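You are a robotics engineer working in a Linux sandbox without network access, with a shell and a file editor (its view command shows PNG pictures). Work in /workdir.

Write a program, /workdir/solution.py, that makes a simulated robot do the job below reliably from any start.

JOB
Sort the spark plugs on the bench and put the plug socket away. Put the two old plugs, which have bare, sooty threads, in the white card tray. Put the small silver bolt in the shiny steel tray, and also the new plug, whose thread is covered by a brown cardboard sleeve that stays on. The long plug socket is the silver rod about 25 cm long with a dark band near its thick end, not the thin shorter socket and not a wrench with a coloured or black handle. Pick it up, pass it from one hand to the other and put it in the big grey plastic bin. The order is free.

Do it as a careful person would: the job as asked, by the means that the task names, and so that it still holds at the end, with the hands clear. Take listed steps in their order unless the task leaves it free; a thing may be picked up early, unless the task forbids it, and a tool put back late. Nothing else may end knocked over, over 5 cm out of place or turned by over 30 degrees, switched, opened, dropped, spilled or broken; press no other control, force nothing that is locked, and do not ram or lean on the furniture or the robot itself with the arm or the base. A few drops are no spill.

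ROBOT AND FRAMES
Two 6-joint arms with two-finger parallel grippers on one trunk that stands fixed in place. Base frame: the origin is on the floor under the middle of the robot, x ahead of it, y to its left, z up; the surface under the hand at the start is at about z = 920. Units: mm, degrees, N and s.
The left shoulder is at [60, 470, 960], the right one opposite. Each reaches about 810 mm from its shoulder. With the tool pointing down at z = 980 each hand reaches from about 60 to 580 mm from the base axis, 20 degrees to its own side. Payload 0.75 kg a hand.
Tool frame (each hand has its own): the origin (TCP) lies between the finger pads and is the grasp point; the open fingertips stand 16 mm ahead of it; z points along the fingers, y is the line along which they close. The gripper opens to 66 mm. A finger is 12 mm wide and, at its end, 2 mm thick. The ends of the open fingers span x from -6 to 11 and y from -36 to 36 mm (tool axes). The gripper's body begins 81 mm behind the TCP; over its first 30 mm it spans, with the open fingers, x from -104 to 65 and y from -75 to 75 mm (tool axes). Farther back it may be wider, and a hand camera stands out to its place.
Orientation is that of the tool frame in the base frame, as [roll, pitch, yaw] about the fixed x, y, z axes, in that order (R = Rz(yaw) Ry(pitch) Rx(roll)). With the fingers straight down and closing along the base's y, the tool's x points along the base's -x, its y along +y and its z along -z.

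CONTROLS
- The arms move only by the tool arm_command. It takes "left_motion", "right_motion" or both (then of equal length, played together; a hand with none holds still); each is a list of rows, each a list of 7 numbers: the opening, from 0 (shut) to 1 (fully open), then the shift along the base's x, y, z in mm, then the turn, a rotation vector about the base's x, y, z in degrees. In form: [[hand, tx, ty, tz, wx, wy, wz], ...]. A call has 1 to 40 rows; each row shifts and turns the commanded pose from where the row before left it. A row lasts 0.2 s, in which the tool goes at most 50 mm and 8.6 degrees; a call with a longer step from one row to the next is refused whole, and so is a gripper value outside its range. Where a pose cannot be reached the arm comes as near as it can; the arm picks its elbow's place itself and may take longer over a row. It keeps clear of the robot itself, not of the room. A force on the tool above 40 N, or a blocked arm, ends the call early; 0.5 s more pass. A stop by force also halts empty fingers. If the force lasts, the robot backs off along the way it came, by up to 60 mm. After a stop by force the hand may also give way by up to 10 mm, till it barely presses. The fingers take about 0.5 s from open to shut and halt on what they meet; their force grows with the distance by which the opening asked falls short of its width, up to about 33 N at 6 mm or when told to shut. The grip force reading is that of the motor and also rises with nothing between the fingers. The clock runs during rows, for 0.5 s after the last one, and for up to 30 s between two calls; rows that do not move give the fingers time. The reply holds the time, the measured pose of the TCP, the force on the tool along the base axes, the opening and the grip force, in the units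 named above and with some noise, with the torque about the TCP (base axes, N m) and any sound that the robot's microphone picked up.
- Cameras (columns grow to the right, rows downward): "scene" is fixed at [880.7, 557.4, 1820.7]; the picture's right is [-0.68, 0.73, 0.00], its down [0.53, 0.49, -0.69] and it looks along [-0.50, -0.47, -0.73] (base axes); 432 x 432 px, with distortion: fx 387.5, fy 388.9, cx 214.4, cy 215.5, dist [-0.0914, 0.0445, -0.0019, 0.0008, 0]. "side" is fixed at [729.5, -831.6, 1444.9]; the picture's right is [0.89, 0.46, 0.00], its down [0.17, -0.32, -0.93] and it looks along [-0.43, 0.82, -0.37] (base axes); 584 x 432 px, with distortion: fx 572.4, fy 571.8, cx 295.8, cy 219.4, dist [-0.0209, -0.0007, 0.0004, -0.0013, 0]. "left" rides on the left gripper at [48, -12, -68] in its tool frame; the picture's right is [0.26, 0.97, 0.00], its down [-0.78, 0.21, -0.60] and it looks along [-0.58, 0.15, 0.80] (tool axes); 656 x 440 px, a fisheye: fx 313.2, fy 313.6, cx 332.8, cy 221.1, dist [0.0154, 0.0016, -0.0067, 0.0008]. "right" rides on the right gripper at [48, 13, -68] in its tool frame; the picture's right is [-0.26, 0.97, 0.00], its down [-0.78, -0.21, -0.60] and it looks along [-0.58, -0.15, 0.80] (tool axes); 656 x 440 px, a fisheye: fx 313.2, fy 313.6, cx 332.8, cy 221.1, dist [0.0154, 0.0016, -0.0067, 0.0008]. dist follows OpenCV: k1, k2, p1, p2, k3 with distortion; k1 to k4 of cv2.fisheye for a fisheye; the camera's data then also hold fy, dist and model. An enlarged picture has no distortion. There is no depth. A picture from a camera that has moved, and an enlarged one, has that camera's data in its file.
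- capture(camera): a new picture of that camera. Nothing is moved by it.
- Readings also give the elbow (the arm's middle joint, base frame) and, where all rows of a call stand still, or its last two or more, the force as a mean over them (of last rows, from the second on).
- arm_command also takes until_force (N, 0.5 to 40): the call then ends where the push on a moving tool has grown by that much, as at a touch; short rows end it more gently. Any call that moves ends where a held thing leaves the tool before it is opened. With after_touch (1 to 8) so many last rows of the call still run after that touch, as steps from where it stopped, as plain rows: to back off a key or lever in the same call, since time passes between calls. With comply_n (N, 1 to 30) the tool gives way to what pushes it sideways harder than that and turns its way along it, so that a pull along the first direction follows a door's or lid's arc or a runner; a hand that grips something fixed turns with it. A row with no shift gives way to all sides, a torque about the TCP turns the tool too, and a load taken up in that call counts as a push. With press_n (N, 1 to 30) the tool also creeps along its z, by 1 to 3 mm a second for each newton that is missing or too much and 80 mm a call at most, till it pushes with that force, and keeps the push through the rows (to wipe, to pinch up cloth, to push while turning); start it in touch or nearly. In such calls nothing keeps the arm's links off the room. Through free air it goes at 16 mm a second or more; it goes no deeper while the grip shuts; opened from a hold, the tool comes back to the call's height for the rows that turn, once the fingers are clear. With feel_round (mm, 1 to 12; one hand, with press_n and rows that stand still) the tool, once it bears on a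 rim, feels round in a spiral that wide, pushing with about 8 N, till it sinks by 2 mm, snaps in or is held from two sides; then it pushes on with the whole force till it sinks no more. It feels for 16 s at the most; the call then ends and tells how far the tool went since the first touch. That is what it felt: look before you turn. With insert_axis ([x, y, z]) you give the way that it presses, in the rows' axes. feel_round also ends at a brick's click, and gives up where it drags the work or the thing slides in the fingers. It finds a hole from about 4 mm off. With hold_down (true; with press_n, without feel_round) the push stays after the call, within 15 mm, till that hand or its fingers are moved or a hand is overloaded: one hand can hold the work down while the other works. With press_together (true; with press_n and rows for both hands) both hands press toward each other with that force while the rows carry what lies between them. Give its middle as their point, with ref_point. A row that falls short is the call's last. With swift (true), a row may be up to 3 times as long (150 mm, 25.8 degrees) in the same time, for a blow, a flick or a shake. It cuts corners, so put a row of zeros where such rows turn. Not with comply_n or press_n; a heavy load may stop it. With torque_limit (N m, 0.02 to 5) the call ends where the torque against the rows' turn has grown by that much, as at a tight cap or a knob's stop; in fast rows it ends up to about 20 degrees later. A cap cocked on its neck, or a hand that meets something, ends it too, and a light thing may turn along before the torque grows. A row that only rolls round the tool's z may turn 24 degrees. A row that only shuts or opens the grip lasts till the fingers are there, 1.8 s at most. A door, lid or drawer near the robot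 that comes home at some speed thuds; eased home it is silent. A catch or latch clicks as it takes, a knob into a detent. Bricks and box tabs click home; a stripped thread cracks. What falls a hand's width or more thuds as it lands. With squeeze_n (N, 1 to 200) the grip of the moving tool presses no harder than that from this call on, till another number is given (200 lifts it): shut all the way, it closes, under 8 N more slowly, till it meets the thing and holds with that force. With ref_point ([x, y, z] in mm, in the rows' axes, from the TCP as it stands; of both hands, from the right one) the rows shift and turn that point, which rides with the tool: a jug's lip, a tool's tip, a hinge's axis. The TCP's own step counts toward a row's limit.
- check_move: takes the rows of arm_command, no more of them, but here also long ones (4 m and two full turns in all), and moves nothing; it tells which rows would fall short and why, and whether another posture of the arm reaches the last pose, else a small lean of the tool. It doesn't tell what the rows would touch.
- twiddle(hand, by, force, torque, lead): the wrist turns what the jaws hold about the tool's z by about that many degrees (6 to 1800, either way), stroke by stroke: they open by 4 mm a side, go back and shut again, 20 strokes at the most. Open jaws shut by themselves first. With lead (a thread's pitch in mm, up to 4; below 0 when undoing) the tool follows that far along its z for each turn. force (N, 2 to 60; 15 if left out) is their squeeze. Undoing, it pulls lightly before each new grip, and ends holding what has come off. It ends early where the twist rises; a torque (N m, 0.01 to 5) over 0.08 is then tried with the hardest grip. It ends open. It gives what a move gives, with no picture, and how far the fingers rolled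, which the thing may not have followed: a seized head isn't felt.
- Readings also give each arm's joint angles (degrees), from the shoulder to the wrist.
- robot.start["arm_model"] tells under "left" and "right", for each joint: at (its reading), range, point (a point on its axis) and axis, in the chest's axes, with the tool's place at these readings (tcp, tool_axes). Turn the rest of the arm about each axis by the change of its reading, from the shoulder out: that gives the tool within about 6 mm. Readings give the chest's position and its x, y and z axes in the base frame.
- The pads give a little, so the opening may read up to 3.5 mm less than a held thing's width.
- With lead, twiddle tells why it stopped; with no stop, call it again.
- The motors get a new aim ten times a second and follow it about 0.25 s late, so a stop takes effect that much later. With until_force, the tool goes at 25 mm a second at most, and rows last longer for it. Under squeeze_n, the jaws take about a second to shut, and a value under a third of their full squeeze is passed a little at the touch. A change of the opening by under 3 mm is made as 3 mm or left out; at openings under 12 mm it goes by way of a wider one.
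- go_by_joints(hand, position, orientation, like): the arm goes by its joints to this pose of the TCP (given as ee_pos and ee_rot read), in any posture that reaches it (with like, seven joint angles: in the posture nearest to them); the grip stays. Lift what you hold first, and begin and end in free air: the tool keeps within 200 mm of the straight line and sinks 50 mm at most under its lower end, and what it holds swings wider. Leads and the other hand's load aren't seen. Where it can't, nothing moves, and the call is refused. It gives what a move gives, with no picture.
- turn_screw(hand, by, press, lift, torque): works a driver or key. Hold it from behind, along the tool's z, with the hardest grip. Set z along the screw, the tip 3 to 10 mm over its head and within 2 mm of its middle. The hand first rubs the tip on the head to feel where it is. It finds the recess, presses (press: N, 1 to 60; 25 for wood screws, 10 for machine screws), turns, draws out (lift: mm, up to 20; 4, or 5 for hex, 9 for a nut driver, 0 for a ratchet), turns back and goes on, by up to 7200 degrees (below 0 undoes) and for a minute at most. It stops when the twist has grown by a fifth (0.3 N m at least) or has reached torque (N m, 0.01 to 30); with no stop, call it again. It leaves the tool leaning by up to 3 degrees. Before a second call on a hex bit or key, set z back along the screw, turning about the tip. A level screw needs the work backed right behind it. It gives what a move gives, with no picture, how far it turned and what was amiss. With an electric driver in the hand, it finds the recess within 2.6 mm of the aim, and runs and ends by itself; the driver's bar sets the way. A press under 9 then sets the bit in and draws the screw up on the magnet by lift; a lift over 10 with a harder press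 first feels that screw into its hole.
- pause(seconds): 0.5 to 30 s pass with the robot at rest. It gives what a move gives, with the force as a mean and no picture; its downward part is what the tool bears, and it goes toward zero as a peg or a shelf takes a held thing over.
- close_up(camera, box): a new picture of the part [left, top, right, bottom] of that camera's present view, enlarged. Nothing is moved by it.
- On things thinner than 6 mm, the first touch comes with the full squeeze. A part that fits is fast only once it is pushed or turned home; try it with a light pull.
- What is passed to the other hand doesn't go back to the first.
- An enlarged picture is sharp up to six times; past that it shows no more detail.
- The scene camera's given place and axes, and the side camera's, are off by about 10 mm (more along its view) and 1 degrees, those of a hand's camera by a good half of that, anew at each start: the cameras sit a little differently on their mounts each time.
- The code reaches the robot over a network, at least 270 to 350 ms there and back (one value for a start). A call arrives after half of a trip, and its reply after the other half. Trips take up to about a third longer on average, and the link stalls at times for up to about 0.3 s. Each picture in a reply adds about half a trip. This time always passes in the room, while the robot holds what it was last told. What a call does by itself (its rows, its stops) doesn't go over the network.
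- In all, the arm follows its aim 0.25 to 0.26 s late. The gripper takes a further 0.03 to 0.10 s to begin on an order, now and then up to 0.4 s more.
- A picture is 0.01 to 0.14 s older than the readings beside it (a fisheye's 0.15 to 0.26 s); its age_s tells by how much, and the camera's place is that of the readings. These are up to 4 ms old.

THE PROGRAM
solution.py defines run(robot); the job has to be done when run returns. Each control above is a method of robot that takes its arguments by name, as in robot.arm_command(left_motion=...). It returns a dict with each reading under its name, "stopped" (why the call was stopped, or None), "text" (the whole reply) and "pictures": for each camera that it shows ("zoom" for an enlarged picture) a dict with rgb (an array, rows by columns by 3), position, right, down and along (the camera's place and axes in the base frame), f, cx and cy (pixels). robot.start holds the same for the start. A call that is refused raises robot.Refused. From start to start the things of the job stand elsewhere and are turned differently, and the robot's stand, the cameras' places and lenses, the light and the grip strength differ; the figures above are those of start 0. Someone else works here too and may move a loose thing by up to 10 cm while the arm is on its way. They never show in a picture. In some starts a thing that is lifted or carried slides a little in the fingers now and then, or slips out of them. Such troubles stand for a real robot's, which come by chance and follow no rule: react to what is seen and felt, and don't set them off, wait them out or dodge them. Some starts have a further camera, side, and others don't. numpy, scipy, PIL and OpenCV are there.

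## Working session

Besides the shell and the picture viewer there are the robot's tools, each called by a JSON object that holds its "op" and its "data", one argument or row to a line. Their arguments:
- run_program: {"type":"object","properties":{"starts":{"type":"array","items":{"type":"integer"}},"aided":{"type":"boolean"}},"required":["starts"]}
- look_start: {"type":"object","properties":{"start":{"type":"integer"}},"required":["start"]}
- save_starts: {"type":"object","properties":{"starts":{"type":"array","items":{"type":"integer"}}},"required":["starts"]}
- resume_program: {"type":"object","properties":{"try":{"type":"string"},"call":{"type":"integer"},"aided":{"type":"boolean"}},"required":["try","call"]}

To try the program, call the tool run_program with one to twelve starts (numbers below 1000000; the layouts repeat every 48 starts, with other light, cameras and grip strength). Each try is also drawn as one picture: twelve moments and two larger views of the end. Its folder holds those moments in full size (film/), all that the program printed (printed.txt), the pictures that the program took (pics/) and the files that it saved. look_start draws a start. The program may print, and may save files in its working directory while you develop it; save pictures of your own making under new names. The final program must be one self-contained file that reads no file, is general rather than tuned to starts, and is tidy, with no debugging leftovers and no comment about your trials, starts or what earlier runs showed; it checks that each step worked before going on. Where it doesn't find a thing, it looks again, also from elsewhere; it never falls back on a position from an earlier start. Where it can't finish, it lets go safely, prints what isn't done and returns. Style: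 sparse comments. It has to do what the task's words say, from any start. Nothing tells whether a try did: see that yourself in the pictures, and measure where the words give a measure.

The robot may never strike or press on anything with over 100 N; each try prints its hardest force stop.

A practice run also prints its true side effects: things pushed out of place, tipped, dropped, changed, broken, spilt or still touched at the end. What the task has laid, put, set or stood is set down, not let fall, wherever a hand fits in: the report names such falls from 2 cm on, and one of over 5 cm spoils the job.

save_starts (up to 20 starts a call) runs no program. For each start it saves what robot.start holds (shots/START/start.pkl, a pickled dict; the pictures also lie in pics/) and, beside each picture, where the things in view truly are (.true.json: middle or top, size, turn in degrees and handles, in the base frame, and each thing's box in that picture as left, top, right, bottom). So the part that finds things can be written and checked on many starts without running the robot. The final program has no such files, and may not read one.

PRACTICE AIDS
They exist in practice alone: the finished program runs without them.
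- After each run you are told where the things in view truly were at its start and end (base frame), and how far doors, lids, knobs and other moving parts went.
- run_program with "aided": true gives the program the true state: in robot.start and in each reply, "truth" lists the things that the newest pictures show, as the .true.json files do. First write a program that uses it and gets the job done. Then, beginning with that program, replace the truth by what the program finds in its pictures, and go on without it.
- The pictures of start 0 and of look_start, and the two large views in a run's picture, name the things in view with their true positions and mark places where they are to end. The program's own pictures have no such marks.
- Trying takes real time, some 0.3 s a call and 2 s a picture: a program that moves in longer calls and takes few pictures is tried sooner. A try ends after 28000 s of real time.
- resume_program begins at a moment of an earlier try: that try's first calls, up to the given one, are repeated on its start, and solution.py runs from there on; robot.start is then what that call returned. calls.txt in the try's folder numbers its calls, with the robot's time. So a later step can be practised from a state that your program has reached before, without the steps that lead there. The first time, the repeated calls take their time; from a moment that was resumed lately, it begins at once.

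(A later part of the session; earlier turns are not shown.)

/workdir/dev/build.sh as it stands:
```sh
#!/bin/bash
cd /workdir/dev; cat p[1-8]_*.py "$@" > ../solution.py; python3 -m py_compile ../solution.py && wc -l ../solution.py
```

```bash
cd /workdir/dev; cat p7_job.py; cat dbg.py | head -80
```

```text
# ---------------------------------------------------------------- the job

PARKED = np.array([0.0, -30.0, 92.0, 0.0, 112.0, 0.0])
ORDER = [NEW_PLUG, BOLT, OLD_PLUG, SOCKET]
MOST_SETBACKS = 8


class Job:
    def __init__(self, robot):
        self.robot, self.rng = robot, np.random.default_rng(0)
        self.rig = Rig(robot.start['pictures']['scene'])
        self.arms = {hand: Arm(robot, hand, self.rig) for hand in SIDE}
        self.sight = Sight(robot, self.arms, self.rig, self.rng)
        self.planner, self.bench = Planner(self.rig, self.rng), Bench(self.rng)
        self.receiver = self.faced = self.task = self.origin = None
        self.setbacks, self.fallen = collections.Counter(), set()

    # moving about

    def go(self, arm, q):
        if abs(q - arm.q).max() > 2.5:
            obstacles = self.bench.obstacles() + self.arms[OTHER[arm.hand]].obstacles()
            opening = max(arm.width, arm.opening)
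            arm.follow(self.planner.route(arm.hand, arm.q, q, opening, obstacles, arm.grasp), 30 if arm.grasp else 40)

    def travel(self, arm, tool):
        arm.withdraw()
        self.go(arm, self.rig.joints(arm.hand, tool))
        arm.home_in(tool, 6)

    def park(self, *arms):
        for arm in arms or self.arms.values():
            if not arm.grasp:
                arm.withdraw()
                self.go(arm, PARKED)

    def work_with(self, hand):
        self.park(self.arms[OTHER[hand]])
        return self.arms[hand]

    def holder(self):
        return next((arm for arm in self.arms.values() if arm.grasp), None)

    # getting to know the bench

    def look_at(self, xy, hands=SIDE, distance=250):
        """A close view of a spot from the nearest hand that gets one, as a list."""
        arm = self.aim_camera(xy, hands, distance)
        return [self.sight.from_hand(arm)] if arm else []

    def aim_camera(self, xy, hands, distance):
        point = np.r_[xy, BENCH]
        for extra, hand in itertools.product((0, 90), sorted(hands, key=lambda hand: length(point - SHOULDER[hand]))):
            plan = self.planner.plan_look(hand, point, distance + extra, self.bench.obstacles(), self.arms[hand].grasp)
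            if plan.cost < UNFIT:
                arm = self.work_with(hand)
                arm.opening = 0 if arm.grasp else FULL_OPEN
                self.travel(arm, plan.way[0])
                return arm
        return None

    def calibrate(self, arm):
        hand = arm.hand
        pictures = [self.robot.start['pictures'][hand], self.sight.capture(arm)]
        for x, y, yaw in ((370, 400, 0), (400, 270, -35), (330, 200, -70), (380, 520, 30)):
            if len(self.rig.matches[hand]) < 2:
                arm.slide([pose(turn(2, yaw * SIDE[hand]) @ turn(1, -10) @ DOWN, (x, y * SIDE[hand], 1160))], 40)
                pictures.append(self.sight.capture(arm))
                if len(pictures) == 3 and not self.rig.matches[hand]:
                    self.rig.fit_mount(hand, pictures, self.rng)
                self.sight.from_hand(arm, pictures[-1])
        if not self.rig.matches[hand]:
            raise Trouble(f"the {hand} hand's camera doesn't show the bench")
        self.park(arm)

    def survey(self, thorough):
        """Finds out afresh where everything lies."""
        self.park()
        overview = self.sight.overview()
        for arm in self.arms.values():
            if not self.rig.matches[arm.hand]:
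                self.calibrate(arm)
        overview.eye, holder = self.rig.scene(), self.holder()
        if not self.bench.edge:
            self.bench.find_edge(overview)
            self.planner.edge = self.bench.edge
        self.bench.update([overview])
        self.bench.search([overview], skip=[holder.grasp.kind] if holder else [])
        if not holder:
            self.face_bin(overview)
            self.find_missing(overview, thorough)

    def find_missing(self, overview, thorough):
        """Looks from close by: at doubtful spots and into the containers; if thorough, also all over the bench."""
        spots = []
        if thorough:
            grid = Grid((320, -600), (700, 600), 20)
            hidden = grid.xy[self.bench.blind([overview], OLD_PLUG)[0].flat(grid, 7, OLD_PLUG.coarsest)[..., 3] < 0.5]
            spots = [np.array([x, y]) for x in (390.0, 560.0) for y in np.arange(-500.0, 501, 200)]
            spots.sort(key=lambda xy: abs(xy[1]) / 30 - (length(hidden - xy) < 130).sum())
        spots += [thing.place[:2] for thing in self.bench.things if not thing.kind.home]
        visited = []
        while self.bench.missing() and (self.bench.hints or spots) and len(visited) < 25:
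            xy = self.bench.hints.pop(0) if self.bench.hints else spots.pop(0)
            if all(length(xy - other) > 40 for other in visited):
                visited.append(xy)
                near = [t for t in self.bench.things if not t.kind.home and t.outside(xy) < 60]
                in_tray = any(t.kind is not BIN and t.outside(xy) < 0 for t in near)
                for view in self.look_at(xy, distance=185 if in_tray else 250):
                    self.bench.update([view], xy)
                    self.bench.search([view], xy - 200, xy + 200)
                    for container in [t for t in near if t in self.bench.things]:
                        self.bench.search_in(container, [view])
                    self.face_bin(overview)
        self.bench.hints.clear()

    def face_bin(self, overview):
        """Makes sure of a newly found bin, and tells its low front from its back, by views from several sides."""
        crate, views = self.bench.first(BIN), [overview]
        if not crate or crate is self.faced:
            return
        for offset in (0, 60, -60):
            views += self.look_at(carry(crate.frame, [offset * ALONG])[0, :2], distance=340)
            overview.eye = self.rig.scene()
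            seeds = crate.place + np.outer([-20, 0, 20], crate.frame[:3, 0])
            worse, better = sorted((settle(BIN, views, seeds + flip * UP, 3, self.rng) for flip in (0, 180)),
                                   key=lambda thing: thing.score)
            crate.place = better.place
            if better.score > max(worse.score + 0.09, BIN.sure):
                break
        if better.score > BIN.sure - 0.05:
            self.faced = crate
        else:
            self.bench.things.remove(crate)

    def glance_at(self, thing):
        middle = thing.frame[:3, 3]
        self.bench.update([self.sight.around(middle)], middle)

    def look_round(self, arm, target):
        """Brings a target's surroundings up to date; returns the views and whether the target shows in them."""
        middle = target.frame[:3, 3]
        views = [self.sight.from_hand(arm), self.sight.around(middle)]
        seen = target in self.bench.update(views, middle)
        if target.within and target in self.bench.things:
            seen = self.bench.track(target, views)
        return views, seen or target.kind not in WANTED

    def look_again(self, arm, target):
        """Makes sure of a target's place, if need be from a better viewpoint; tells how far it has moved."""
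        before = target.place[:2]
        if not self.look_round(arm, target)[1]:
            if target not in self.bench.things:
                self.bench.things.append(target)
            if not (self.aim_camera(before, [arm.hand], 200 + target.kind.height) and self.look_round(arm, target)[1]):
                if target in self.bench.things:
                    self.bench.forget(target)
                raise Trouble(f"the {target.kind.name} doesn't show where it was")
        return length(target.place[:2] - before)

    def stayed(self, arm, target):
        """A last look before the hand goes down."""
        before = target.place[:2]
        if target in self.bench.things and not target.within:
            found = self.bench.locate(target, [self.sight.from_hand(arm), self.sight.around(target.frame[:3, 3])])
            if found.score > target.kind.sure and length(found.place[:2] - before) > 12:
                self.bench.move(target, found.place)
                return False
        return True

    # handling

    def approach(self, arm, target, plan, replan):
        """Brings the hand close over a thing or container, looking and planning anew till that stays put."""
        first = 1 if arm.grasp else 0
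        for _ in range(6):
            if plan.cost >= UNFIT:
                raise OutOfReach(f'the {target.kind.name} is out of reach')
            arm.opening = 0 if arm.grasp else FULL_OPEN
            self.travel(arm, plan.way[first])
            hover = arm.tool
            shift = self.look_again(arm, target)
            plan = replan(plan.X if shift < 15 else None)
            if shift < 15 and plan.cost >= UNFIT:
                plan = replan(None)
            change = between(hover, plan.way[first])
            if plan.cost >= UNFIT or length(change[:3]) > 30 or length(change[3:]) > 15:
                continue
            if length(arm.miss(hover)) > 1:
                self.travel(arm, plan.way[first])
            arm.opening, arm.way = 0 if arm.grasp else target.kind.opening, plan.way
            arm.slide(plan.way[first:2])
            if arm.grasp or self.stayed(arm, target):
                arm.home_in(plan.way[1])
                return plan
            plan = replan(None)
        raise Trouble(f"the {target.kind.name} doesn't keep still")

    def check_hold(self, arm, grasp):
        if not arm.holds(grasp):
            raise Trouble(f"the {grasp.kind.name} isn't in the {arm.hand} hand")

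    def pick_up(self, thing, plan, replan):
        arm = self.work_with(plan.grasp.hand)
        plan = self.approach(arm, thing, plan, lambda seed: replan(arm.hand, seed))
        midway, goal = plan.way[2:]
        arm.slide([midway, goal], 10, free=False)
        if arm.touch_down(goal) > 7 + 0.15 * abs(plan.X[3]):
            raise Trouble(f'the fingers stand on something by the {thing.kind.name}')
        # in a rolled hand the lower finger stands on the bench first, so it gets down fully only half shut
        if abs(plan.X[3]) > 9:
            arm.pinch(2 * thing.kind.size[1] + 7)
            arm.touch_down(goal)
        arm.pinch(0)
        self.check_hold(arm, plan.grasp)
        self.bench.things.remove(thing)
        arm.grasp, self.origin = plan.grasp, thing.place
        arm.withdraw()
        arm.reset_aim()
        self.check_hold(arm, plan.grasp)

    def set_down(self, arm, site):
        grasp = arm.grasp

        def replan(seed):
            return self.planner.plan_put(grasp, site, self.bench.obstacles(), arm.tool, seed)

        way = self.approach(arm, site, replan(None), replan).way
        self.check_hold(arm, grasp)
        for tool in way[2:]:
            arm.slide([tool], 12, free=False)
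            if arm.miss(tool)[2] > 4 and arm.touch_down(tool) > (14 if grasp.kind is SOCKET else 7):
                raise Trouble(f'the {grasp.kind.name} meets something over the {site.kind.name}')
        within = site if site.kind in WANTED else None
        axis = inverse(Thing.floor(grasp.kind, within)) @ arm.tool @ inverse(grasp.grip)
        thing = Thing(grasp.kind, [*axis[:2, 3], np.degrees(np.arctan2(axis[1, 0], axis[0, 0]))], within)
        thing.handled = True
        self.bench.add(thing)
        arm.let_go()
        arm.withdraw()
        arm.set_opening(FULL_OPEN)
        return thing

    def check_placed(self, arm, thing):
        """Looks whether a thing lies in its container; if it doesn't show there, whether it lies beside it."""
        views, seen = self.look_round(arm, thing)
        if not seen:
            closer = self.look_at(thing.place[:2], [arm.hand], 260 if thing.kind is SOCKET else 190)
            self.park(arm)
            closer.append(self.sight.around(thing.frame[:3, 3], 150))
            seen, views = self.bench.track(thing, closer), closer + views
        if not seen:
            middle = thing.place[:2]
            beside = spot(thing.kind, self.bench.blind(views, thing.kind, thing), middle - 150, middle + 150, self.rng)
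            if beside.score > thing.kind.sure:
                thing.place, thing.within = beside.place, None
                raise Trouble(f'the {thing.kind.name} lies beside the {thing.kind.home.name}')
            print(f"The {thing.kind.name} was set down in the {thing.kind.home.name}, but doesn't show clearly there.")

    def lay_aside(self, arm):
        """Sets what a hand holds on the bare bench, where both hands reach if there is room."""
        kind = arm.grasp.kind
        home = self.bench.first(kind.home)
        wish = np.array([400, np.clip(home.place[1], -60, 60) if home else arm.tool[1, 3]])
        for site in self.bench.free_places(kind, [self.sight.from_hand(arm), self.sight.overview()], wish, self.origin):
            if self.planner.plan_put(arm.grasp, site, self.bench.obstacles(), arm.tool).cost < 15:
                return self.set_down(arm, site)
        raise Trouble(f'no free place for the {kind.name}')

    def home_of(self, kind):
        home = self.bench.first(kind.home)
        if not home:
            raise OutOfReach(f'the {kind.home.name} is not to be seen')
        home.awaits = sum(t.kind.home is kind.home for t in self.bench.unsorted()) + bool(self.holder())
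        return home

    def fetch(self, thing):
        """Picks a thing up in a way that suits what comes next."""
        home, passing = self.home_of(thing.kind), thing.kind is SOCKET and not self.receiver
        site = None if passing else home

        def plan_for(hand, seed=None):
            reach = (-30, -25) if passing else None
            return self.planner.plan_pick(hand, thing, site, self.bench.obstacles(thing), seed, reach)

        def best_plan():
            plans = []
            for hand in hands:
                if not plans or plans[0].cost > 3:
                    plan = plan_for(hand)
                    if passing and plan.cost < UNFIT:
                        later = self.planner.plan_receiving(plan.grasp, home, self.bench.obstacles(thing))
                        plan = plan._replace(cost=plan.cost + later.cost)
                    plans.append(plan)
            return min(plans, key=lambda plan: plan.cost)

        hands = sorted(SIDE, key=lambda hand: length(home.frame[:3, 3] - SHOULDER[hand]), reverse=passing)
        if thing.kind is SOCKET and self.receiver:
            hands = [self.receiver]
        plan = best_plan()
        if plan.cost >= UNFIT and site:
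            site = None
            plan = best_plan()
        self.pick_up(thing, plan, plan_for)

    def hand_over(self, giver):
        taker = self.arms[OTHER[giver.hand]]
        self.glance_at(self.home_of(SOCKET))
        meeting = self.planner.plan_receiving(giver.grasp, self.home_of(SOCKET), self.bench.obstacles())
        if meeting.cost >= UNFIT:
            raise OutOfReach('the hands have no room to meet')
        giving, taking = meeting.way
        self.park(taker)
        self.travel(giver, giving)
        taking = giver.tool @ inverse(giving) @ taking
        taker.opening = FULL_OPEN
        self.travel(taker, backed(taking, 70))
        self.sight.from_hand(taker)
        self.check_hold(giver, giver.grasp)
        taker.opening, taker.way = 50, [backed(taking, d) for d in (70, 60, 30)]
        taker.slide([backed(taking, 35), taking])
        taker.home_in(taking)
        taker.set_opening(0)
        self.check_hold(taker, meeting.grasp)
        self.receiver, taker.grasp, taker.way = taker.hand, meeting.grasp, None
        giver.way = [backed(giver.tool, d) for d in (70, 60, 30)]
        giver.let_go(50)
        self.park(giver)
        self.check_hold(taker, taker.grasp)
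        self.glance_at(self.home_of(SOCKET))

    def deliver(self, arm):
        kind = arm.grasp.kind
        if kind is SOCKET and not self.receiver:
            self.hand_over(arm)
        else:
            self.check_placed(arm, self.set_down(arm, self.home_of(kind)))

    # the course of the work

    def recover(self):
        """Takes stock of the hands after a setback and brings them into free air."""
        reply = self.robot.pause(seconds=1.5)
        for arm in self.arms.values():
            arm.read(reply)
            if arm.grasp and not arm.holds(arm.grasp):
                lost_at = (arm.tool @ inverse(arm.grasp.grip))[:3, 3]
                self.bench.hints.insert(0, lost_at[:2])
                if lost_at[2] > BENCH + 50:
                    self.fallen.add(arm.grasp.kind)
                arm.grasp = None
        for arm in sorted(self.arms.values(), key=lambda arm: bool(arm.grasp)):
            if not arm.grasp and arm.opening == 0:
                arm.let_go()
            arm.withdraw()
            arm.reset_aim()

    def next_thing(self):
        """What to fetch next. A thing that has fallen into its container is taken up once more and set down properly."""
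        for thing in self.bench.things:
            if thing.within and thing.kind in self.fallen and not thing.handled:
                thing.handled = True
                return thing
        things = [t for t in self.bench.unsorted() if self.setbacks[t.kind] < MOST_SETBACKS
                  and self.bench.first(t.kind.home) and (self.bench.first(BIN) or self.setbacks['search'] >= 2)]
        self.rng.shuffle(things)
        return min(things, key=lambda t: (self.setbacks[t.kind], ORDER.index(t.kind)), default=None)

    def step(self, stuck):
        """Does the next part of the job; tells whether there was one."""
        holder = self.holder()
        if holder:
            self.task = holder.grasp.kind
            if stuck or self.setbacks[self.task] >= MOST_SETBACKS:
                self.lay_aside(holder)
            else:
                self.deliver(holder)
            return True
        thing = self.next_thing()
        if thing:
            self.task = thing.kind
            self.fetch(thing)
        elif self.bench.missing() and self.setbacks['search'] < 2:
            self.setbacks['search'] += 1
            self.survey(True)
        else:
            return False
        return True

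    def work(self):
        troubles, in_a_row, last, surveyed = 0, 0, None, False
        while troubles < 4 * MOST_SETBACKS and in_a_row < MOST_SETBACKS:
            try:
                if last:
                    self.recover()
                if last or not surveyed:
                    self.survey(not surveyed)
                    surveyed = True
                if not self.step(isinstance(last, OutOfReach) or in_a_row > 2):
                    break
                in_a_row, last = 0, None
            except Exception as trouble:
                print(f'Setback: {trouble}.')
                self.setbacks[self.task] += 1
                troubles, in_a_row, last = troubles + 1, in_a_row + 1, trouble

    def finish(self):
        """Lets go of anything still held, clears the hands and tells what isn't done."""
        for arm in self.arms.values():
            try:
                if arm.grasp:
                    arm.lower_and_let_go()
                self.park(arm)
            except (Trouble, self.robot.Refused) as trouble:
                print(f"The {arm.hand} hand isn't clear: {trouble}.")
        undone = [kind for kind in self.bench.missing() if kind.home] + [thing.kind for thing in self.bench.unsorted()]
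        for kind in undone:
            print(f"Not done: the {kind.name} isn't known to be in the {kind.home.name}.")
        if not self.receiver:
            print("Not done: the plug socket wasn't passed from hand to hand.")
        elif not undone:
            print('Done: the plugs and the bolt are in their trays, and the plug socket is in the bin.')


def run(robot):
    job = Job(robot)
    try:
        job.work()
    finally:
        job.finish()

# ---- dev only
import pickle, time, traceback, os
np.set_printoptions(suppress=True, linewidth=220, precision=1)
NAMES = {OLD_PLUG: ['old number 1 spark plug', 'old number 2 spark plug'], NEW_PLUG: ['new spark plug'], BOLT: ['coil bolt'], SOCKET: ['long spark plug socket'], WHITE_TRAY: ['white card tray'], STEEL_TRAY: ['steel parts tray'], BIN: ['parts bin']}
ALLN = sum(NAMES.values(), [])
class Spy:
    def __init__(s, robot):
        s.r, s.start, s.Refused, s.n, s.job, s.t, s.target = robot, robot.start, robot.Refused, 0, None, 0, None
        s.T = {t['name']: t for t in robot.start.get('truth') or []}; s.f = open('log.txt', 'w'); s.g = open('force.txt', 'w')
    def log(s, *a): print('#%d %.0fs' % (s.n, s.t), *a, file=s.f, flush=True)
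    def __getattr__(s, name):
        def call(**k):
            r = getattr(s.r, name)(**k); s.n += 1; s.t = r.get('time', s.t)
            if r.get('stopped') or 'out of reach' in r['text'] or 'sound' in r['text'] or 'heard' in r['text']:
                s.log('!!', [l[:130] for l in r['text'].split('\n') if not l.startswith(('left_', 'right_', 'chest', 'time', 'left joints', 'right joints', 'stops so'))], 'elbows', r['left_joint angles'][3], r['right_joint angles'][3])
            if name == 'arm_command':
                h = list(k)[0].split('_')[0]; print(s.n, h, *r[h + '_joint angles'], *r[h + '_ft_force'], file=s.g, flush=True)
            if name == 'go_by_joints': s.log('reset', k['hand'], np.subtract(r[k['hand'] + '_ee_pos'], k['position']), 'was', carry(forward(s.job.arms[k['hand']].q)[0], [[0, 0, 0]])[0] + SHOULDER[k['hand']] - k['position'], r['text'][:60].replace('\n', ' '))
            for t in r.get('truth') or []:
                if t['name'] in ALLN:
                    old = s.T.get(t['name']); s.T[t['name']] = t
                    held = [a for a in s.job.arms.values() if a.grasp and t['name'] in NAMES[a.grasp.kind]]
                    if old and not held and length(np.subtract(old['centre'], t['centre'])) > 4:
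                        s.log('  truth moved', t['name'], old['centre'], t['centre'], t['yaw'], 'tilt', t['tilt'], 'hands', r.get('left_ee_pos'), r.get('right_ee_pos'))
            return r
        return call
SPY = None
def watch(cls, name, after):
    f = getattr(cls, name)
    def g(self, *a, **k):
        t = time.process_time(); r = f(self, *a, **k); m = after(self, r, *a, **k)
        if m is not None: SPY.log(name, m, '(%.1fs)' % (time.process_time() - t) if time.process_time() - t > 1 else '')
        return r
    setattr(cls, name, g)
def err(t):
    c = [SPY.T[n]['centre'] for n in NAMES.get(t.kind, []) if n in SPY.T]
    return '%s%s%s' % (t.kind.name, t.place.round(), ' err%s' % min((t.place[:2] - x[:2] for x in c), key=length).round() if c else '')
def keep(v, tag, extra=None):
    p = dict(v.picture); p['rgb'] = cv2.imencode('.png', p['rgb'])[1]
    j = SPY.job
    pickle.dump(dict(n=SPY.n, tag=tag, pic=p, eye=v.eye, seen=cv2.imencode('.png', v.seen)[1], T=dict(SPY.T), extra=extra,
                     things=[(t.kind.name, t.place, t.within.kind.name if t.within else None) for t in j.bench.things],
                     arms={h: (a.tool, a.width, a.grasp and (a.grasp.kind.name, a.grasp.grip)) for h, a in j.arms.items()}), open('v%03d_%s.pkl' % (SPY.n, tag), 'wb'))
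def inhand(a):
    if not a.grasp: return ''
    ax = a.tool @ inverse(a.grasp.grip); c = [SPY.T[n] for n in NAMES[a.grasp.kind] if n in SPY.T]
    if not c: return ''
    t = min(c, key=lambda t: length(ax[:3, 3] - t['centre']))
    return 'held err%s slope %.0f/%.0f' % (np.round(t['centre'] - ax[:3, 3]), np.degrees(np.arccos(ax[2, 0])), t['tilt'])
_mg = match_grain
def match_grain(view, chart, spread, rng):
    e = view.eye; r = _mg(view, chart, spread, rng); d = between(e, view.eye); SPY.fit = 'fit %.2f %.1fmm %.1fdeg' % (r[0], length(d[:3]), length(d[3:])); return r
watch(Sight, 'from_hand', lambda s, r, a, *x: (keep(r, a.hand), '%s %s %s' % (a.hand, SPY.fit, inhand(a)))[1])
watch(Sight, 'from_scene', lambda s, r, p: keep(r, 'over' if 'covered' in p else 'scene'))
watch(Rig, 'fit_mount', lambda s, r, *a: '%.2f' % r)
watch(Bench, 'search', lambda s, r, *a, **k: ' '.join([t.kind.name[:5] + ' %.2f' % t.score + err(t).split('err')[-1].replace('.', '').replace('  ', ' ') for t in s.things if t.score != 1] + ['MISSING ' + k.name for k in s.missing()]))
watch(Bench, 'move', lambda s, r, t, p: None)
watch(Job, 'approach', lambda s, r, a, t, *x: '%s %s cost %.1f %s miss %s' % (a.hand, t.kind.name, r.cost, r.X.round(), a.miss(r.way[1])))
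watch(Job, 'check_hold', lambda s, r, a, g: '%s w %.1f %s' % (a.hand, a.width, inhand(a)) if a.grasp else None)
watch(Bench, 'locate', lambda s, r, t, v: '%s %.2f shown %.2f%s moved %.0f' % (err(r), r.score, r.shown, ' in' if t.within else '', length(r.place[:2] - t.place[:2])) if t.within or t is SPY.target or length(r.place[:2] - t.place[:2]) > 12 and r.shown > .6 or r.shown > .6 and r.score < t.kind.sure else None)
watch(Bench, 'search_in', lambda s, r, c, v: [err(t) + ' %.2f' % t.score for t in s.things if t.within is c])
watch(Bench, 'forget', lambda s, r, t: err(t))
watch(Job, 'look_at', lambda s, r, xy, *a, **k: '%s %d' % (np.round(xy), len(r)))
_ap = Job.approach
def approach(j, a, t, *x):
    SPY.target = t; return _ap(j, a, t, *x)
Job.approach = approach
watch(Planner, 'route', lambda s, r, h, a, b, o, ob, g: 'heights %s' % (s.rig.tool(h, np.array(r))[::2, 2, 3] - BENCH).round().astype(int) if len(r) > 1 else None)
watch(Bench, 'find_edge', lambda s, r, v: s.edge)
watch(Job, 'face_bin', lambda s, r, v: s.faced and err(s.faced) + ' true yaw %s' % (SPY.T.get('parts bin', {}).get('yaw', 0) - 90))
def lagrow(a, r, c, *x, **k):
    builtins.print(SPY.n, a.hand, 'free' if k.get('free', x[1] if len(x) > 1 else True) else 'touch', 'q', a.q.round(1), 'miss', (a.q - c[-1]).round(1), 'lag', (a.q - a.aim).round(1), file=LAG, flush=True)
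import builtins; LAG = open('lag.txt', 'w')
watch(Arm, 'follow', lagrow)
watch(Arm, 'touch_down', lambda s, r, T: '%.1f' % r)
_so = Arm.set_opening
def set_opening(a, o):
    SPY.log('grip', a.hand, '%.0f' % o, 'pad', carry(a.tool, [PAD])[0]); _so(a, o)
Arm.set_opening = set_opening
```

```bash
cd /workdir/dev; ./build.sh dbg.py
```

```text
1950 ../solution.py
```

{"op": "run_program", "data": {
  "starts": [60,66,68,71,72,75],
  "aided": true
}}

```text
start 60: the program ran to its end; ended at 335 s after 168 calls; force stops 0; side effects: none; picture: runs/031_start60/film.png
truly, at the start (base frame, mm): old number 1 spark plug middle [465.0, 1.0, 927.0], turned -90.0 degrees; white card tray middle [632.0, 18.0, 935.0], turned -6.0 degrees; old number 2 spark plug middle [485.0, -69.0, 927.0], turned -90.0 degrees; coil bolt middle [515.0, 84.0, 925.0], turned -90.0 degrees; steel parts tray middle [652.0, 277.0, 932.0], turned -88.0 degrees; new spark plug middle [465.0, 152.0, 927.0], turned -87.0 degrees; long spark plug socket middle [529.0, 325.0, 929.0], turned 0.0 degrees; parts bin middle [503.0, -348.0, 982.0], turned -20.0 degrees; cardboard plug sleeve middle [497.0, 151.0, 929.0], turned -87.0 degrees
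truly, at the end (base frame, mm): old number 1 spark plug middle [616.0, 13.0, 931.0], turned -108.0 degrees; white card tray middle [628.0, 21.0, 935.0], turned -9.0 degrees; old number 2 spark plug middle [622.0, 38.0, 931.0], turned -95.0 degrees; coil bolt middle [640.0, 279.0, 929.0], turned 51.0 degrees; steel parts tray middle [652.0, 278.0, 932.0], turned -89.0 degrees; new spark plug middle [667.0, 281.0, 931.0], turned 6.0 degrees; long spark plug socket middle [497.0, -367.0, 968.0], turned -19.0 degrees; parts bin middle [503.0, -348.0, 982.0], turned -20.0 degrees
truly, parts that move: end flap turns from 0 (shut) to 170 (open) degrees: 100 at the start, 100 to 100 on the way, 100 at the end; end flap turns from 0 (shut) to 170 (open) degrees: 100 at the start, 100 to 100 on the way, 100 at the end; end flap turns from 0 (shut) to 170 (open) degrees: 130 at the start, 130 to 130 on the way, 130 at the end; end flap turns from 0 (shut) to 170 (open) degrees: 0 at the start, 0 to 0 on the way, 0 at the end
Done: the plugs and the bolt are in their trays, and the plug socket is in the bin.

start 66: the program ran to its end; ended at 345 s after 177 calls; force stops 0; side effects: none; picture: runs/031_start66/film.png
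truly, at the start (base frame, mm): old number 1 spark plug middle [365.0, 101.0, 927.0], turned -90.0 degrees; white card tray middle [526.0, 151.0, 935.0], turned -174.0 degrees; old number 2 spark plug middle [385.0, 31.0, 927.0], turned -90.0 degrees; coil bolt middle [415.0, 184.0, 925.0], turned -90.0 degrees; steel parts tray middle [556.0, 414.0, 932.0], turned 100.0 degrees; new spark plug middle [365.0, 252.0, 927.0], turned -87.0 degrees; long spark plug socket middle [429.0, 425.0, 929.0], turned 0.0 degrees; parts bin middle [359.0, -131.0, 982.0], turned 2.0 degrees; cardboard plug sleeve middle [397.0, 251.0, 929.0], turned -87.0 degrees; number 2 plug box middle [610.0, -470.0, 932.0], turned 80.0 degrees; end flap middle [621.0, -408.0, 947.0], turned to 100.0 degrees (shut 0.0, open 170.0); cardboard plug sleeve middle [614.0, -304.0, 927.0], turned -150.0 degrees; end flap middle [669.0, -403.0, 953.0], turned to 130.0 degrees (shut 0.0, open 170.0); cardboard plug sleeve middle [573.0, -230.0, 927.0], turned -80.0 degrees
truly, at the end (base frame, mm): old number 1 spark plug middle [525.0, 141.0, 931.0], turned 98.0 degrees; white card tray middle [526.0, 153.0, 935.0], turned -174.0 degrees; old number 2 spark plug middle [522.0, 174.0, 931.0], turned -77.0 degrees; coil bolt middle [574.0, 418.0, 929.0], turned 30.0 degrees; steel parts tray middle [559.0, 415.0, 932.0], turned 100.0 degrees; new spark plug middle [546.0, 416.0, 931.0], turned -165.0 degrees; long spark plug socket middle [356.0, -150.0, 969.0], turned 46.0 degrees; parts bin middle [359.0, -131.0, 982.0], turned 2.0 degrees; cardboard plug sleeve middle [552.0, 385.0, 933.0], turned -165.0 degrees; number 2 plug box middle [610.0, -470.0, 932.0], turned 80.0 degrees; end flap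 middle [621.0, -408.0, 947.0], turned to 100.0 degrees (shut 0.0, open 170.0)
truly, parts that move: end flap turns from 0 (shut) to 170 (open) degrees: 100 at the start, 100 to 100 on the way, 100 at the end; end flap turns from 0 (shut) to 170 (open) degrees: 130 at the start, 130 to 130 on the way, 130 at the end; end flap turns from 0 (shut) to 170 (open) degrees: 100 at the start, 100 to 100 on the way, 100 at the end; end flap turns from 0 (shut) to 170 (open) degrees: 0 at the start, 0 to 0 on the way, 0 at the end
Done: the plugs and the bolt are in their trays, and the plug socket is in the bin.

start 68: the program ran to its end; ended at 308 s after 167 calls; force stops 0; side effects: none; picture: runs/031_start68/film.png
truly, at the start (base frame, mm): old number 1 spark plug middle [415.0, 51.0, 927.0], turned -90.0 degrees; white card tray middle [586.0, 107.0, 935.0], turned -60.0 degrees; old number 2 spark plug middle [435.0, -19.0, 927.0], turned -90.0 degrees; coil bolt middle [465.0, 134.0, 925.0], turned -90.0 degrees; steel parts tray middle [594.0, 304.0, 932.0], turned -77.0 degrees; new spark plug middle [415.0, 202.0, 927.0], turned -87.0 degrees; long spark plug socket middle [479.0, 375.0, 929.0], turned 0.0 degrees; parts bin middle [435.0, -188.0, 982.0], turned -94.0 degrees; cardboard plug sleeve middle [447.0, 201.0, 929.0], turned -87.0 degrees; end flap middle [671.0, -458.0, 947.0], turned to 100.0 degrees (shut 0.0, open 170.0); number 2 plug box middle [660.0, -520.0, 932.0], turned 80.0 degrees; cardboard plug sleeve middle [623.0, -280.0, 927.0], turned -80.0 degrees; cardboard plug sleeve middle [664.0, -354.0, 927.0], turned -150.0 degrees
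truly, at the end (base frame, mm): old number 1 spark plug middle [597.0, 120.0, 931.0], turned -141.0 degrees; white card tray middle [583.0, 105.0, 935.0], turned -60.0 degrees; old number 2 spark plug middle [570.0, 106.0, 931.0], turned -154.0 degrees; coil bolt middle [607.0, 310.0, 929.0], turned 139.0 degrees; steel parts tray middle [590.0, 307.0, 932.0], turned -77.0 degrees; new spark plug middle [574.0, 307.0, 931.0], turned 18.0 degrees; long spark plug socket middle [420.0, -192.0, 967.0], turned -94.0 degrees; parts bin middle [435.0, -188.0, 982.0], turned -94.0 degrees; cardboard plug sleeve middle [566.0, 338.0, 933.0], turned 18.0 degrees
truly, parts that move: end flap turns from 0 (shut) to 170 (open) degrees: 100 at the start, 100 to 100 on the way, 100 at the end; end flap turns from 0 (shut) to 170 (open) degrees: 100 at the start, 100 to 100 on the way, 100 at the end; end flap turns from 0 (shut) to 170 (open) degrees: 130 at the start, 130 to 130 on the way, 130 at the end
Done: the plugs and the bolt are in their trays, and the plug socket is in the bin.

start 71: the program ran to its end; ended at 686 s after 338 calls; force stops 0; side effects: none; picture: runs/031_start71/film.png
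truly, at the start (base frame, mm): old number 1 spark plug middle [315.0, 101.0, 927.0], turned -90.0 degrees; white card tray middle [508.0, 158.0, 935.0], turned 49.0 degrees; old number 2 spark plug middle [335.0, 31.0, 927.0], turned -90.0 degrees; coil bolt middle [365.0, 184.0, 925.0], turned -90.0 degrees; steel parts tray middle [481.0, 362.0, 932.0], turned 91.0 degrees; new spark plug middle [315.0, 252.0, 927.0], turned -87.0 degrees; long spark plug socket middle [379.0, 425.0, 929.0], turned 0.0 degrees; parts bin middle [352.0, -142.0, 982.0], turned -100.0 degrees; cardboard plug sleeve middle [347.0, 251.0, 929.0], turned -87.0 degrees; number 2 plug box middle [560.0, -470.0, 932.0], turned 80.0 degrees; end flap middle [571.0, -408.0, 947.0], turned to 100.0 degrees (shut 0.0, open 170.0); end flap middle [619.0, -403.0, 953.0], turned to 130.0 degrees (shut 0.0, open 170.0); cardboard plug sleeve middle [564.0, -304.0, 927.0], turned -150.0 degrees; cardboard plug sleeve middle [523.0, -230.0, 927.0], turned -80.0 degrees; number 1 plug box middle [640.0, -460.0, 932.0], turned 110.0 degrees; blue rag middle [595.0, -685.0, 926.0], its own corners [[523.0, -827.0, 923.0], [528.0, -826.0, 929.0], [530.0, -545.0, 929.0], [526.0, -546.0, 923.0]], 53% lying open
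truly, at the end (base frame, mm): old number 1 spark plug middle [519.0, 148.0, 931.0], turned -38.0 degrees; white card tray middle [505.0, 161.0, 935.0], turned 49.0 degrees; old number 2 spark plug middle [496.0, 166.0, 931.0], turned -29.0 degrees; coil bolt middle [489.0, 363.0, 929.0], turned 95.0 degrees; steel parts tray middle [478.0, 363.0, 932.0], turned 91.0 degrees; new spark plug middle [464.0, 365.0, 931.0], turned 5.0 degrees; long spark plug socket middle [340.0, -141.0, 968.0], turned -73.0 degrees; parts bin middle [352.0, -142.0, 982.0], turned -99.0 degrees; cardboard plug sleeve middle [463.0, 397.0, 933.0], turned 5.0 degrees; number 2 plug box middle [560.0, -470.0, 932.0], turned 80.0 degrees; end flap middle [571.0, -408.0, 947.0], turned to 100.0 degrees (shut 0.0, open 170.0); cardboard plug sleeve middle [564.0, -304.0, 927.0], turned -150.0 degrees; end flap middle [619.0, -403.0, 953.0], turned to 130.0 degrees (shut 0.0, open 170.0)
truly, parts that move: end flap turns from 0 (shut) to 170 (open) degrees: 100 at the start, 100 to 100 on the way, 100 at the end; end flap turns from 0 (shut) to 170 (open) degrees: 130 at the start, 130 to 130 on the way, 130 at the end; end flap turns from 0 (shut) to 170 (open) degrees: 100 at the start, 100 to 100 on the way, 100 at the end; end flap turns from 0 (shut) to 170 (open) degrees: 0 at the start, 0 to 0 on the way, 0 at the end; blue ratchet reverse lever turns from -25 (shut) to 25 (open) degrees: 25 at the start, 25 to 25 on the way, 25 at the end; blue ratchet square drive turns from 0 (shut) to 360 (open) degrees: 0 at the start, 0 to 0 on the way, 0 at the end
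Done: the plugs and the bolt are in their trays, and the plug socket is in the bin.

start 72: the program ran to its end; ended at 338 s after 173 calls; force stops 0; side effects: none; picture: runs/031_start72/film.png
truly, at the start (base frame, mm): old number 1 spark plug middle [465.0, 1.0, 927.0], turned -90.0 degrees; white card tray middle [640.0, 61.0, 935.0], turned -16.0 degrees; old number 2 spark plug middle [485.0, -69.0, 927.0], turned -90.0 degrees; coil bolt middle [515.0, 84.0, 925.0], turned -90.0 degrees; steel parts tray middle [639.0, 286.0, 932.0], turned 73.0 degrees; new spark plug middle [465.0, 152.0, 927.0], turned -87.0 degrees; long spark plug socket middle [529.0, 325.0, 929.0], turned 0.0 degrees; parts bin middle [520.0, -197.0, 982.0], turned 93.0 degrees; cardboard plug sleeve middle [497.0, 151.0, 929.0], turned -87.0 degrees
truly, at the end (base frame, mm): old number 1 spark plug middle [639.0, 79.0, 931.0], turned -105.0 degrees; white card tray middle [640.0, 62.0, 935.0], turned -17.0 degrees; old number 2 spark plug middle [629.0, 52.0, 931.0], turned -106.0 degrees; coil bolt middle [627.0, 294.0, 929.0], turned -136.0 degrees; steel parts tray middle [639.0, 286.0, 932.0], turned 73.0 degrees; new spark plug middle [651.0, 275.0, 931.0], turned -16.0 degrees; long spark plug socket middle [537.0, -178.0, 967.0], turned -94.0 degrees; parts bin middle [518.0, -197.0, 982.0], turned 93.0 degrees
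truly, parts that move: end flap turns from 0 (shut) to 170 (open) degrees: 100 at the start, 100 to 100 on the way, 100 at the end; end flap turns from 0 (shut) to 170 (open) degrees: 100 at the start, 100 to 100 on the way, 100 at the end; end flap turns from 0 (shut) to 170 (open) degrees: 130 at the start, 130 to 130 on the way, 130 at the end; blue ratchet reverse lever turns from -25 (shut) to 25 (open) degrees: 25 at the start, 25 to 25 on the way, 25 at the end
Done: the plugs and the bolt are in their trays, and the plug socket is in the bin.

start 75: the program ran to its end; ended at 334 s after 170 calls; force stops 0; side effects: none; picture: runs/031_start75/film.png
truly, at the start (base frame, mm): old number 1 spark plug middle [365.0, 1.0, 927.0], turned -90.0 degrees; white card tray middle [552.0, -46.0, 935.0], turned -2.0 degrees; old number 2 spark plug middle [385.0, -69.0, 927.0], turned -90.0 degrees; coil bolt middle [415.0, 84.0, 925.0], turned -90.0 degrees; steel parts tray middle [539.0, 194.0, 932.0], turned 75.0 degrees; new spark plug middle [365.0, 152.0, 927.0], turned -87.0 degrees; long spark plug socket middle [429.0, 325.0, 929.0], turned 0.0 degrees; parts bin middle [399.0, -278.0, 982.0], turned -44.0 degrees; cardboard plug sleeve middle [573.0, -330.0, 927.0], turned -80.0 degrees; end flap middle [621.0, -508.0, 947.0], turned to 100.0 degrees (shut 0.0, open 170.0); cardboard plug sleeve middle [614.0, -404.0, 927.0], turned -150.0 degrees; number 2 plug box middle [610.0, -570.0, 932.0], turned 80.0 degrees; cardboard plug sleeve middle [397.0, 151.0, 929.0], turned -87.0 degrees; end flap middle [669.0, -503.0, 953.0], turned to 130.0 degrees (shut 0.0, open 170.0); funnel middle [660.0, 650.0, 982.0], turned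 -50.0 degrees
truly, at the end (base frame, mm): old number 1 spark plug middle [547.0, -31.0, 931.0], turned -90.0 degrees; white card tray middle [552.0, -51.0, 935.0], turned -2.0 degrees; old number 2 spark plug middle [549.0, -60.0, 931.0], turned -79.0 degrees; coil bolt middle [526.0, 194.0, 929.0], turned -164.0 degrees; steel parts tray middle [533.0, 192.0, 932.0], turned 75.0 degrees; new spark plug middle [554.0, 198.0, 931.0], turned 175.0 degrees; long spark plug socket middle [388.0, -286.0, 969.0], turned -31.0 degrees; parts bin middle [399.0, -278.0, 982.0], turned -44.0 degrees; cardboard plug sleeve middle [573.0, -330.0, 927.0], turned -80.0 degrees
truly, parts that move: end flap turns from 0 (shut) to 170 (open) degrees: 100 at the start, 100 to 100 on the way, 100 at the end; end flap turns from 0 (shut) to 170 (open) degrees: 130 at the start, 130 to 130 on the way, 130 at the end; end flap turns from 0 (shut) to 170 (open) degrees: 100 at the start, 100 to 100 on the way, 100 at the end
Done: the plugs and the bolt are in their trays, and the plug socket is in the bin.
```

```bash
cd /workdir/dev; cat ../runs/031_start71/printed.txt; cat lg.sh; grep -n 'Setback\|!!\|MISSING\|forget' ../runs/031_start71/log.txt | cut -c1-260 | head -40
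```

```text
Done: the plugs and the bolt are in their trays, and the plug socket is in the bin.
#!/bin/bash
# lg.sh run from to
awk -v a=${2:-0} -v b=${3:-9999} '{n=substr($1,2)+0; if ($1 ~ /^#/ && (n<a || n>b)) next; print}' /workdir/runs/$1/log.txt | grep -v "fit_mount\|grip .* 66 \|from_hand [a-z]* fit [^h]*$\|route bent${4:+\|$4}" | sed 's/stopped in //; s/ (the readings are from after the stop)//; s/; the commanded pose is now the measured one//; s/the force on the tool passed its limit at/F/; s/\. / /g; s/\.\]/]/g; s/  */ /g; s/\[ /[/g; s/ ([0-9.]*s)$//' | cut -c1-190
18:#32 62s search white 0.91[-0 -0] steel 0.95[-4 1] plug  0.73[-1 -1] new p 0.85[ 2 -0] old p 0.88[ 4 -1] old p 0.88[ 4 -1] bolt 0.93[-1 -3] MISSING bin 
22:#34 68s search white 0.91[-0 -0] steel 0.95[-4 1] plug  0.73[-1 -1] new p 0.85[ 2 -0] old p 0.88[ 4 -1] old p 0.88[ 4 -1] bolt 0.93[-1 -3] MISSING bin 
26:#36 73s search white 0.91[-0 -0] steel 0.95[-4 1] plug  0.73[-1 -1] new p 0.85[ 2 -0] old p 0.88[ 4 -1] old p 0.88[ 4 -1] bolt 0.93[-1 -3] MISSING bin 
29:#38 77s search white 0.91[0 2] steel 0.95[-4 1] plug  0.73[-1 -1] new p 0.85[ 2 -0] old p 0.88[ 4 -1] old p 0.88[ 4 -1] bolt 0.93[-1 -3] MISSING bin 
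34:#41 83s search white 0.91[-2 2] steel 0.95[-4 1] plug  0.73[-1 -1] new p 0.85[ 2 -0] old p 0.88[ 2 -0] old p 0.88[ 1 -0] bolt 0.93[1 1] MISSING bin 
38:#44 92s search white 0.91[-2 2] steel 0.95[-4 1] plug  0.73[-1 -1] new p 0.85[ 2 -0] old p 0.88[ 2 -0] old p 0.88[ 1 -0] bolt 0.93[1 1] MISSING bin 
41:#46 96s search white 0.91[-2 2] steel 0.95[-4 1] plug  0.73[-1 -1] new p 0.85[ 2 -0] old p 0.88[ 2 -0] old p 0.88[ 1 -0] bolt 0.93[1 1] MISSING bin 
45:#49 104s search white 0.91[-2 2] steel 0.95[-4 1] plug  0.73[-1 2] new p 0.85[ 2 -0] old p 0.88[ 2 -0] old p 0.88[ 1 -0] bolt 0.93[1 1] MISSING bin 
48:#51 110s search white 0.91[-2 2] steel 0.95[-4 1] plug  0.73[-1 2] new p 0.85[ 2 -0] old p 0.88[ 2 -0] old p 0.88[ 1 -0] bolt 0.93[1 1] MISSING bin 
120:#142 286s forget bin[ 402. -106.   82.] err[50. 36.] 
162:#190 362s search white 0.91[-1 5] steel 0.95[1 5] plug  0.73[-0 3] MISSING bin 
168:#192 366s search white 0.91[-1 5] steel 0.95[1 5] plug  0.73[-0 3] MISSING bin 
173:#195 372s search white 0.91[-0 5] steel 0.95[1 5] plug  0.73[-0 3] MISSING bin 
179:#198 378s search white 0.91[-0 5] steel 0.95[-5 5] plug  0.73[-1 3] MISSING bin 
185:#200 382s search white 0.91[-2 4] steel 0.95[-5 5] plug  0.73[-1 3] MISSING bin 
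190:#203 390s search white 0.91[-2 4] steel 0.95[-5 5] plug  0.73[-1 3] MISSING bin 
194:#205 394s search white 0.91[-2 4] steel 0.95[-5 5] plug  0.73[-1 3] MISSING bin 
199:#209 403s search white 0.91[-2 4] steel 0.95[-5 5] plug  0.73[-2 3] MISSING bin 
204:#211 408s search white 0.91[-2 4] steel 0.95[-5 5] plug  0.73[-2 3] MISSING bin 
210:#214 416s search white 0.91[-2 4] steel 0.95[-5 5] plug  0.73[-2 3] MISSING bin 
214:#216 420s search white 0.91[-2 4] steel 0.95[-5 5] plug  0.73[-2 3] MISSING bin 
218:#218 425s search white 0.91[-2 4] steel 0.95[-5 5] plug  0.73[-2 3] MISSING bin 
222:#220 429s search white 0.91[-2 4] steel 0.95[-5 5] plug  0.73[-2 3] MISSING bin 
226:#222 433s search white 0.91[-2 4] steel 0.95[-5 5] plug  0.73[-2 3] MISSING bin 
230:#224 436s search white 0.91[-2 4] steel 0.95[-5 5] plug  0.73[-2 3] MISSING bin 
234:#226 441s search white 0.91[-2 4] steel 0.95[-5 5] plug  0.73[-2 3] MISSING bin 
238:#228 446s search white 0.91[-2 4] steel 0.95[-5 5] plug  0.73[-2 3] MISSING bin 
242:#230 450s search white 0.91[-2 4] steel 0.95[-5 5] plug  0.73[-2 3] MISSING bin 
246:#233 454s search white 0.91[-2 4] steel 0.95[-5 5] plug  0.73[-2 3] MISSING bin 
251:#237 465s search white 0.91[-1 5] steel 0.95[-5 5] plug  0.73[-2 3] MISSING bin 
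257:#240 472s search white 0.91[-1 5] steel 0.95[-3 5] plug  0.73[-2 3] MISSING bin 
272:#263 505s search white 0.91[-1 4] steel 0.95[-2 5] plug  0.73[-0 2] MISSING bin 
278:#265 509s search white 0.91[-1 4] steel 0.95[-2 5] plug  0.73[-0 2] MISSING bin 
283:#267 514s search white 0.91[-1 4] steel 0.95[-4 4] plug  0.73[-1 2] MISSING bin 
289:#269 519s search white 0.91[-1 4] steel 0.95[-4 4] plug  0.73[-1 2] MISSING bin 
294:#271 524s search white 0.91[-1 4] steel 0.95[-3 4] plug  0.73[-1 2] MISSING bin 
300:#273 529s search white 0.91[-2 3] steel 0.95[-3 4] plug  0.73[-1 2] MISSING bin 
306:#275 534s search white 0.91[-2 3] steel 0.95[-3 4] plug  0.73[-2 2] MISSING bin 
310:#278 542s search white 0.91[-2 3] steel 0.95[-3 4] plug  0.73[-2 2] MISSING bin 
314:#280 546s search white 0.91[-2 3] steel 0.95[-3 4] plug  0.73[-2 2] MISSING bin 
```

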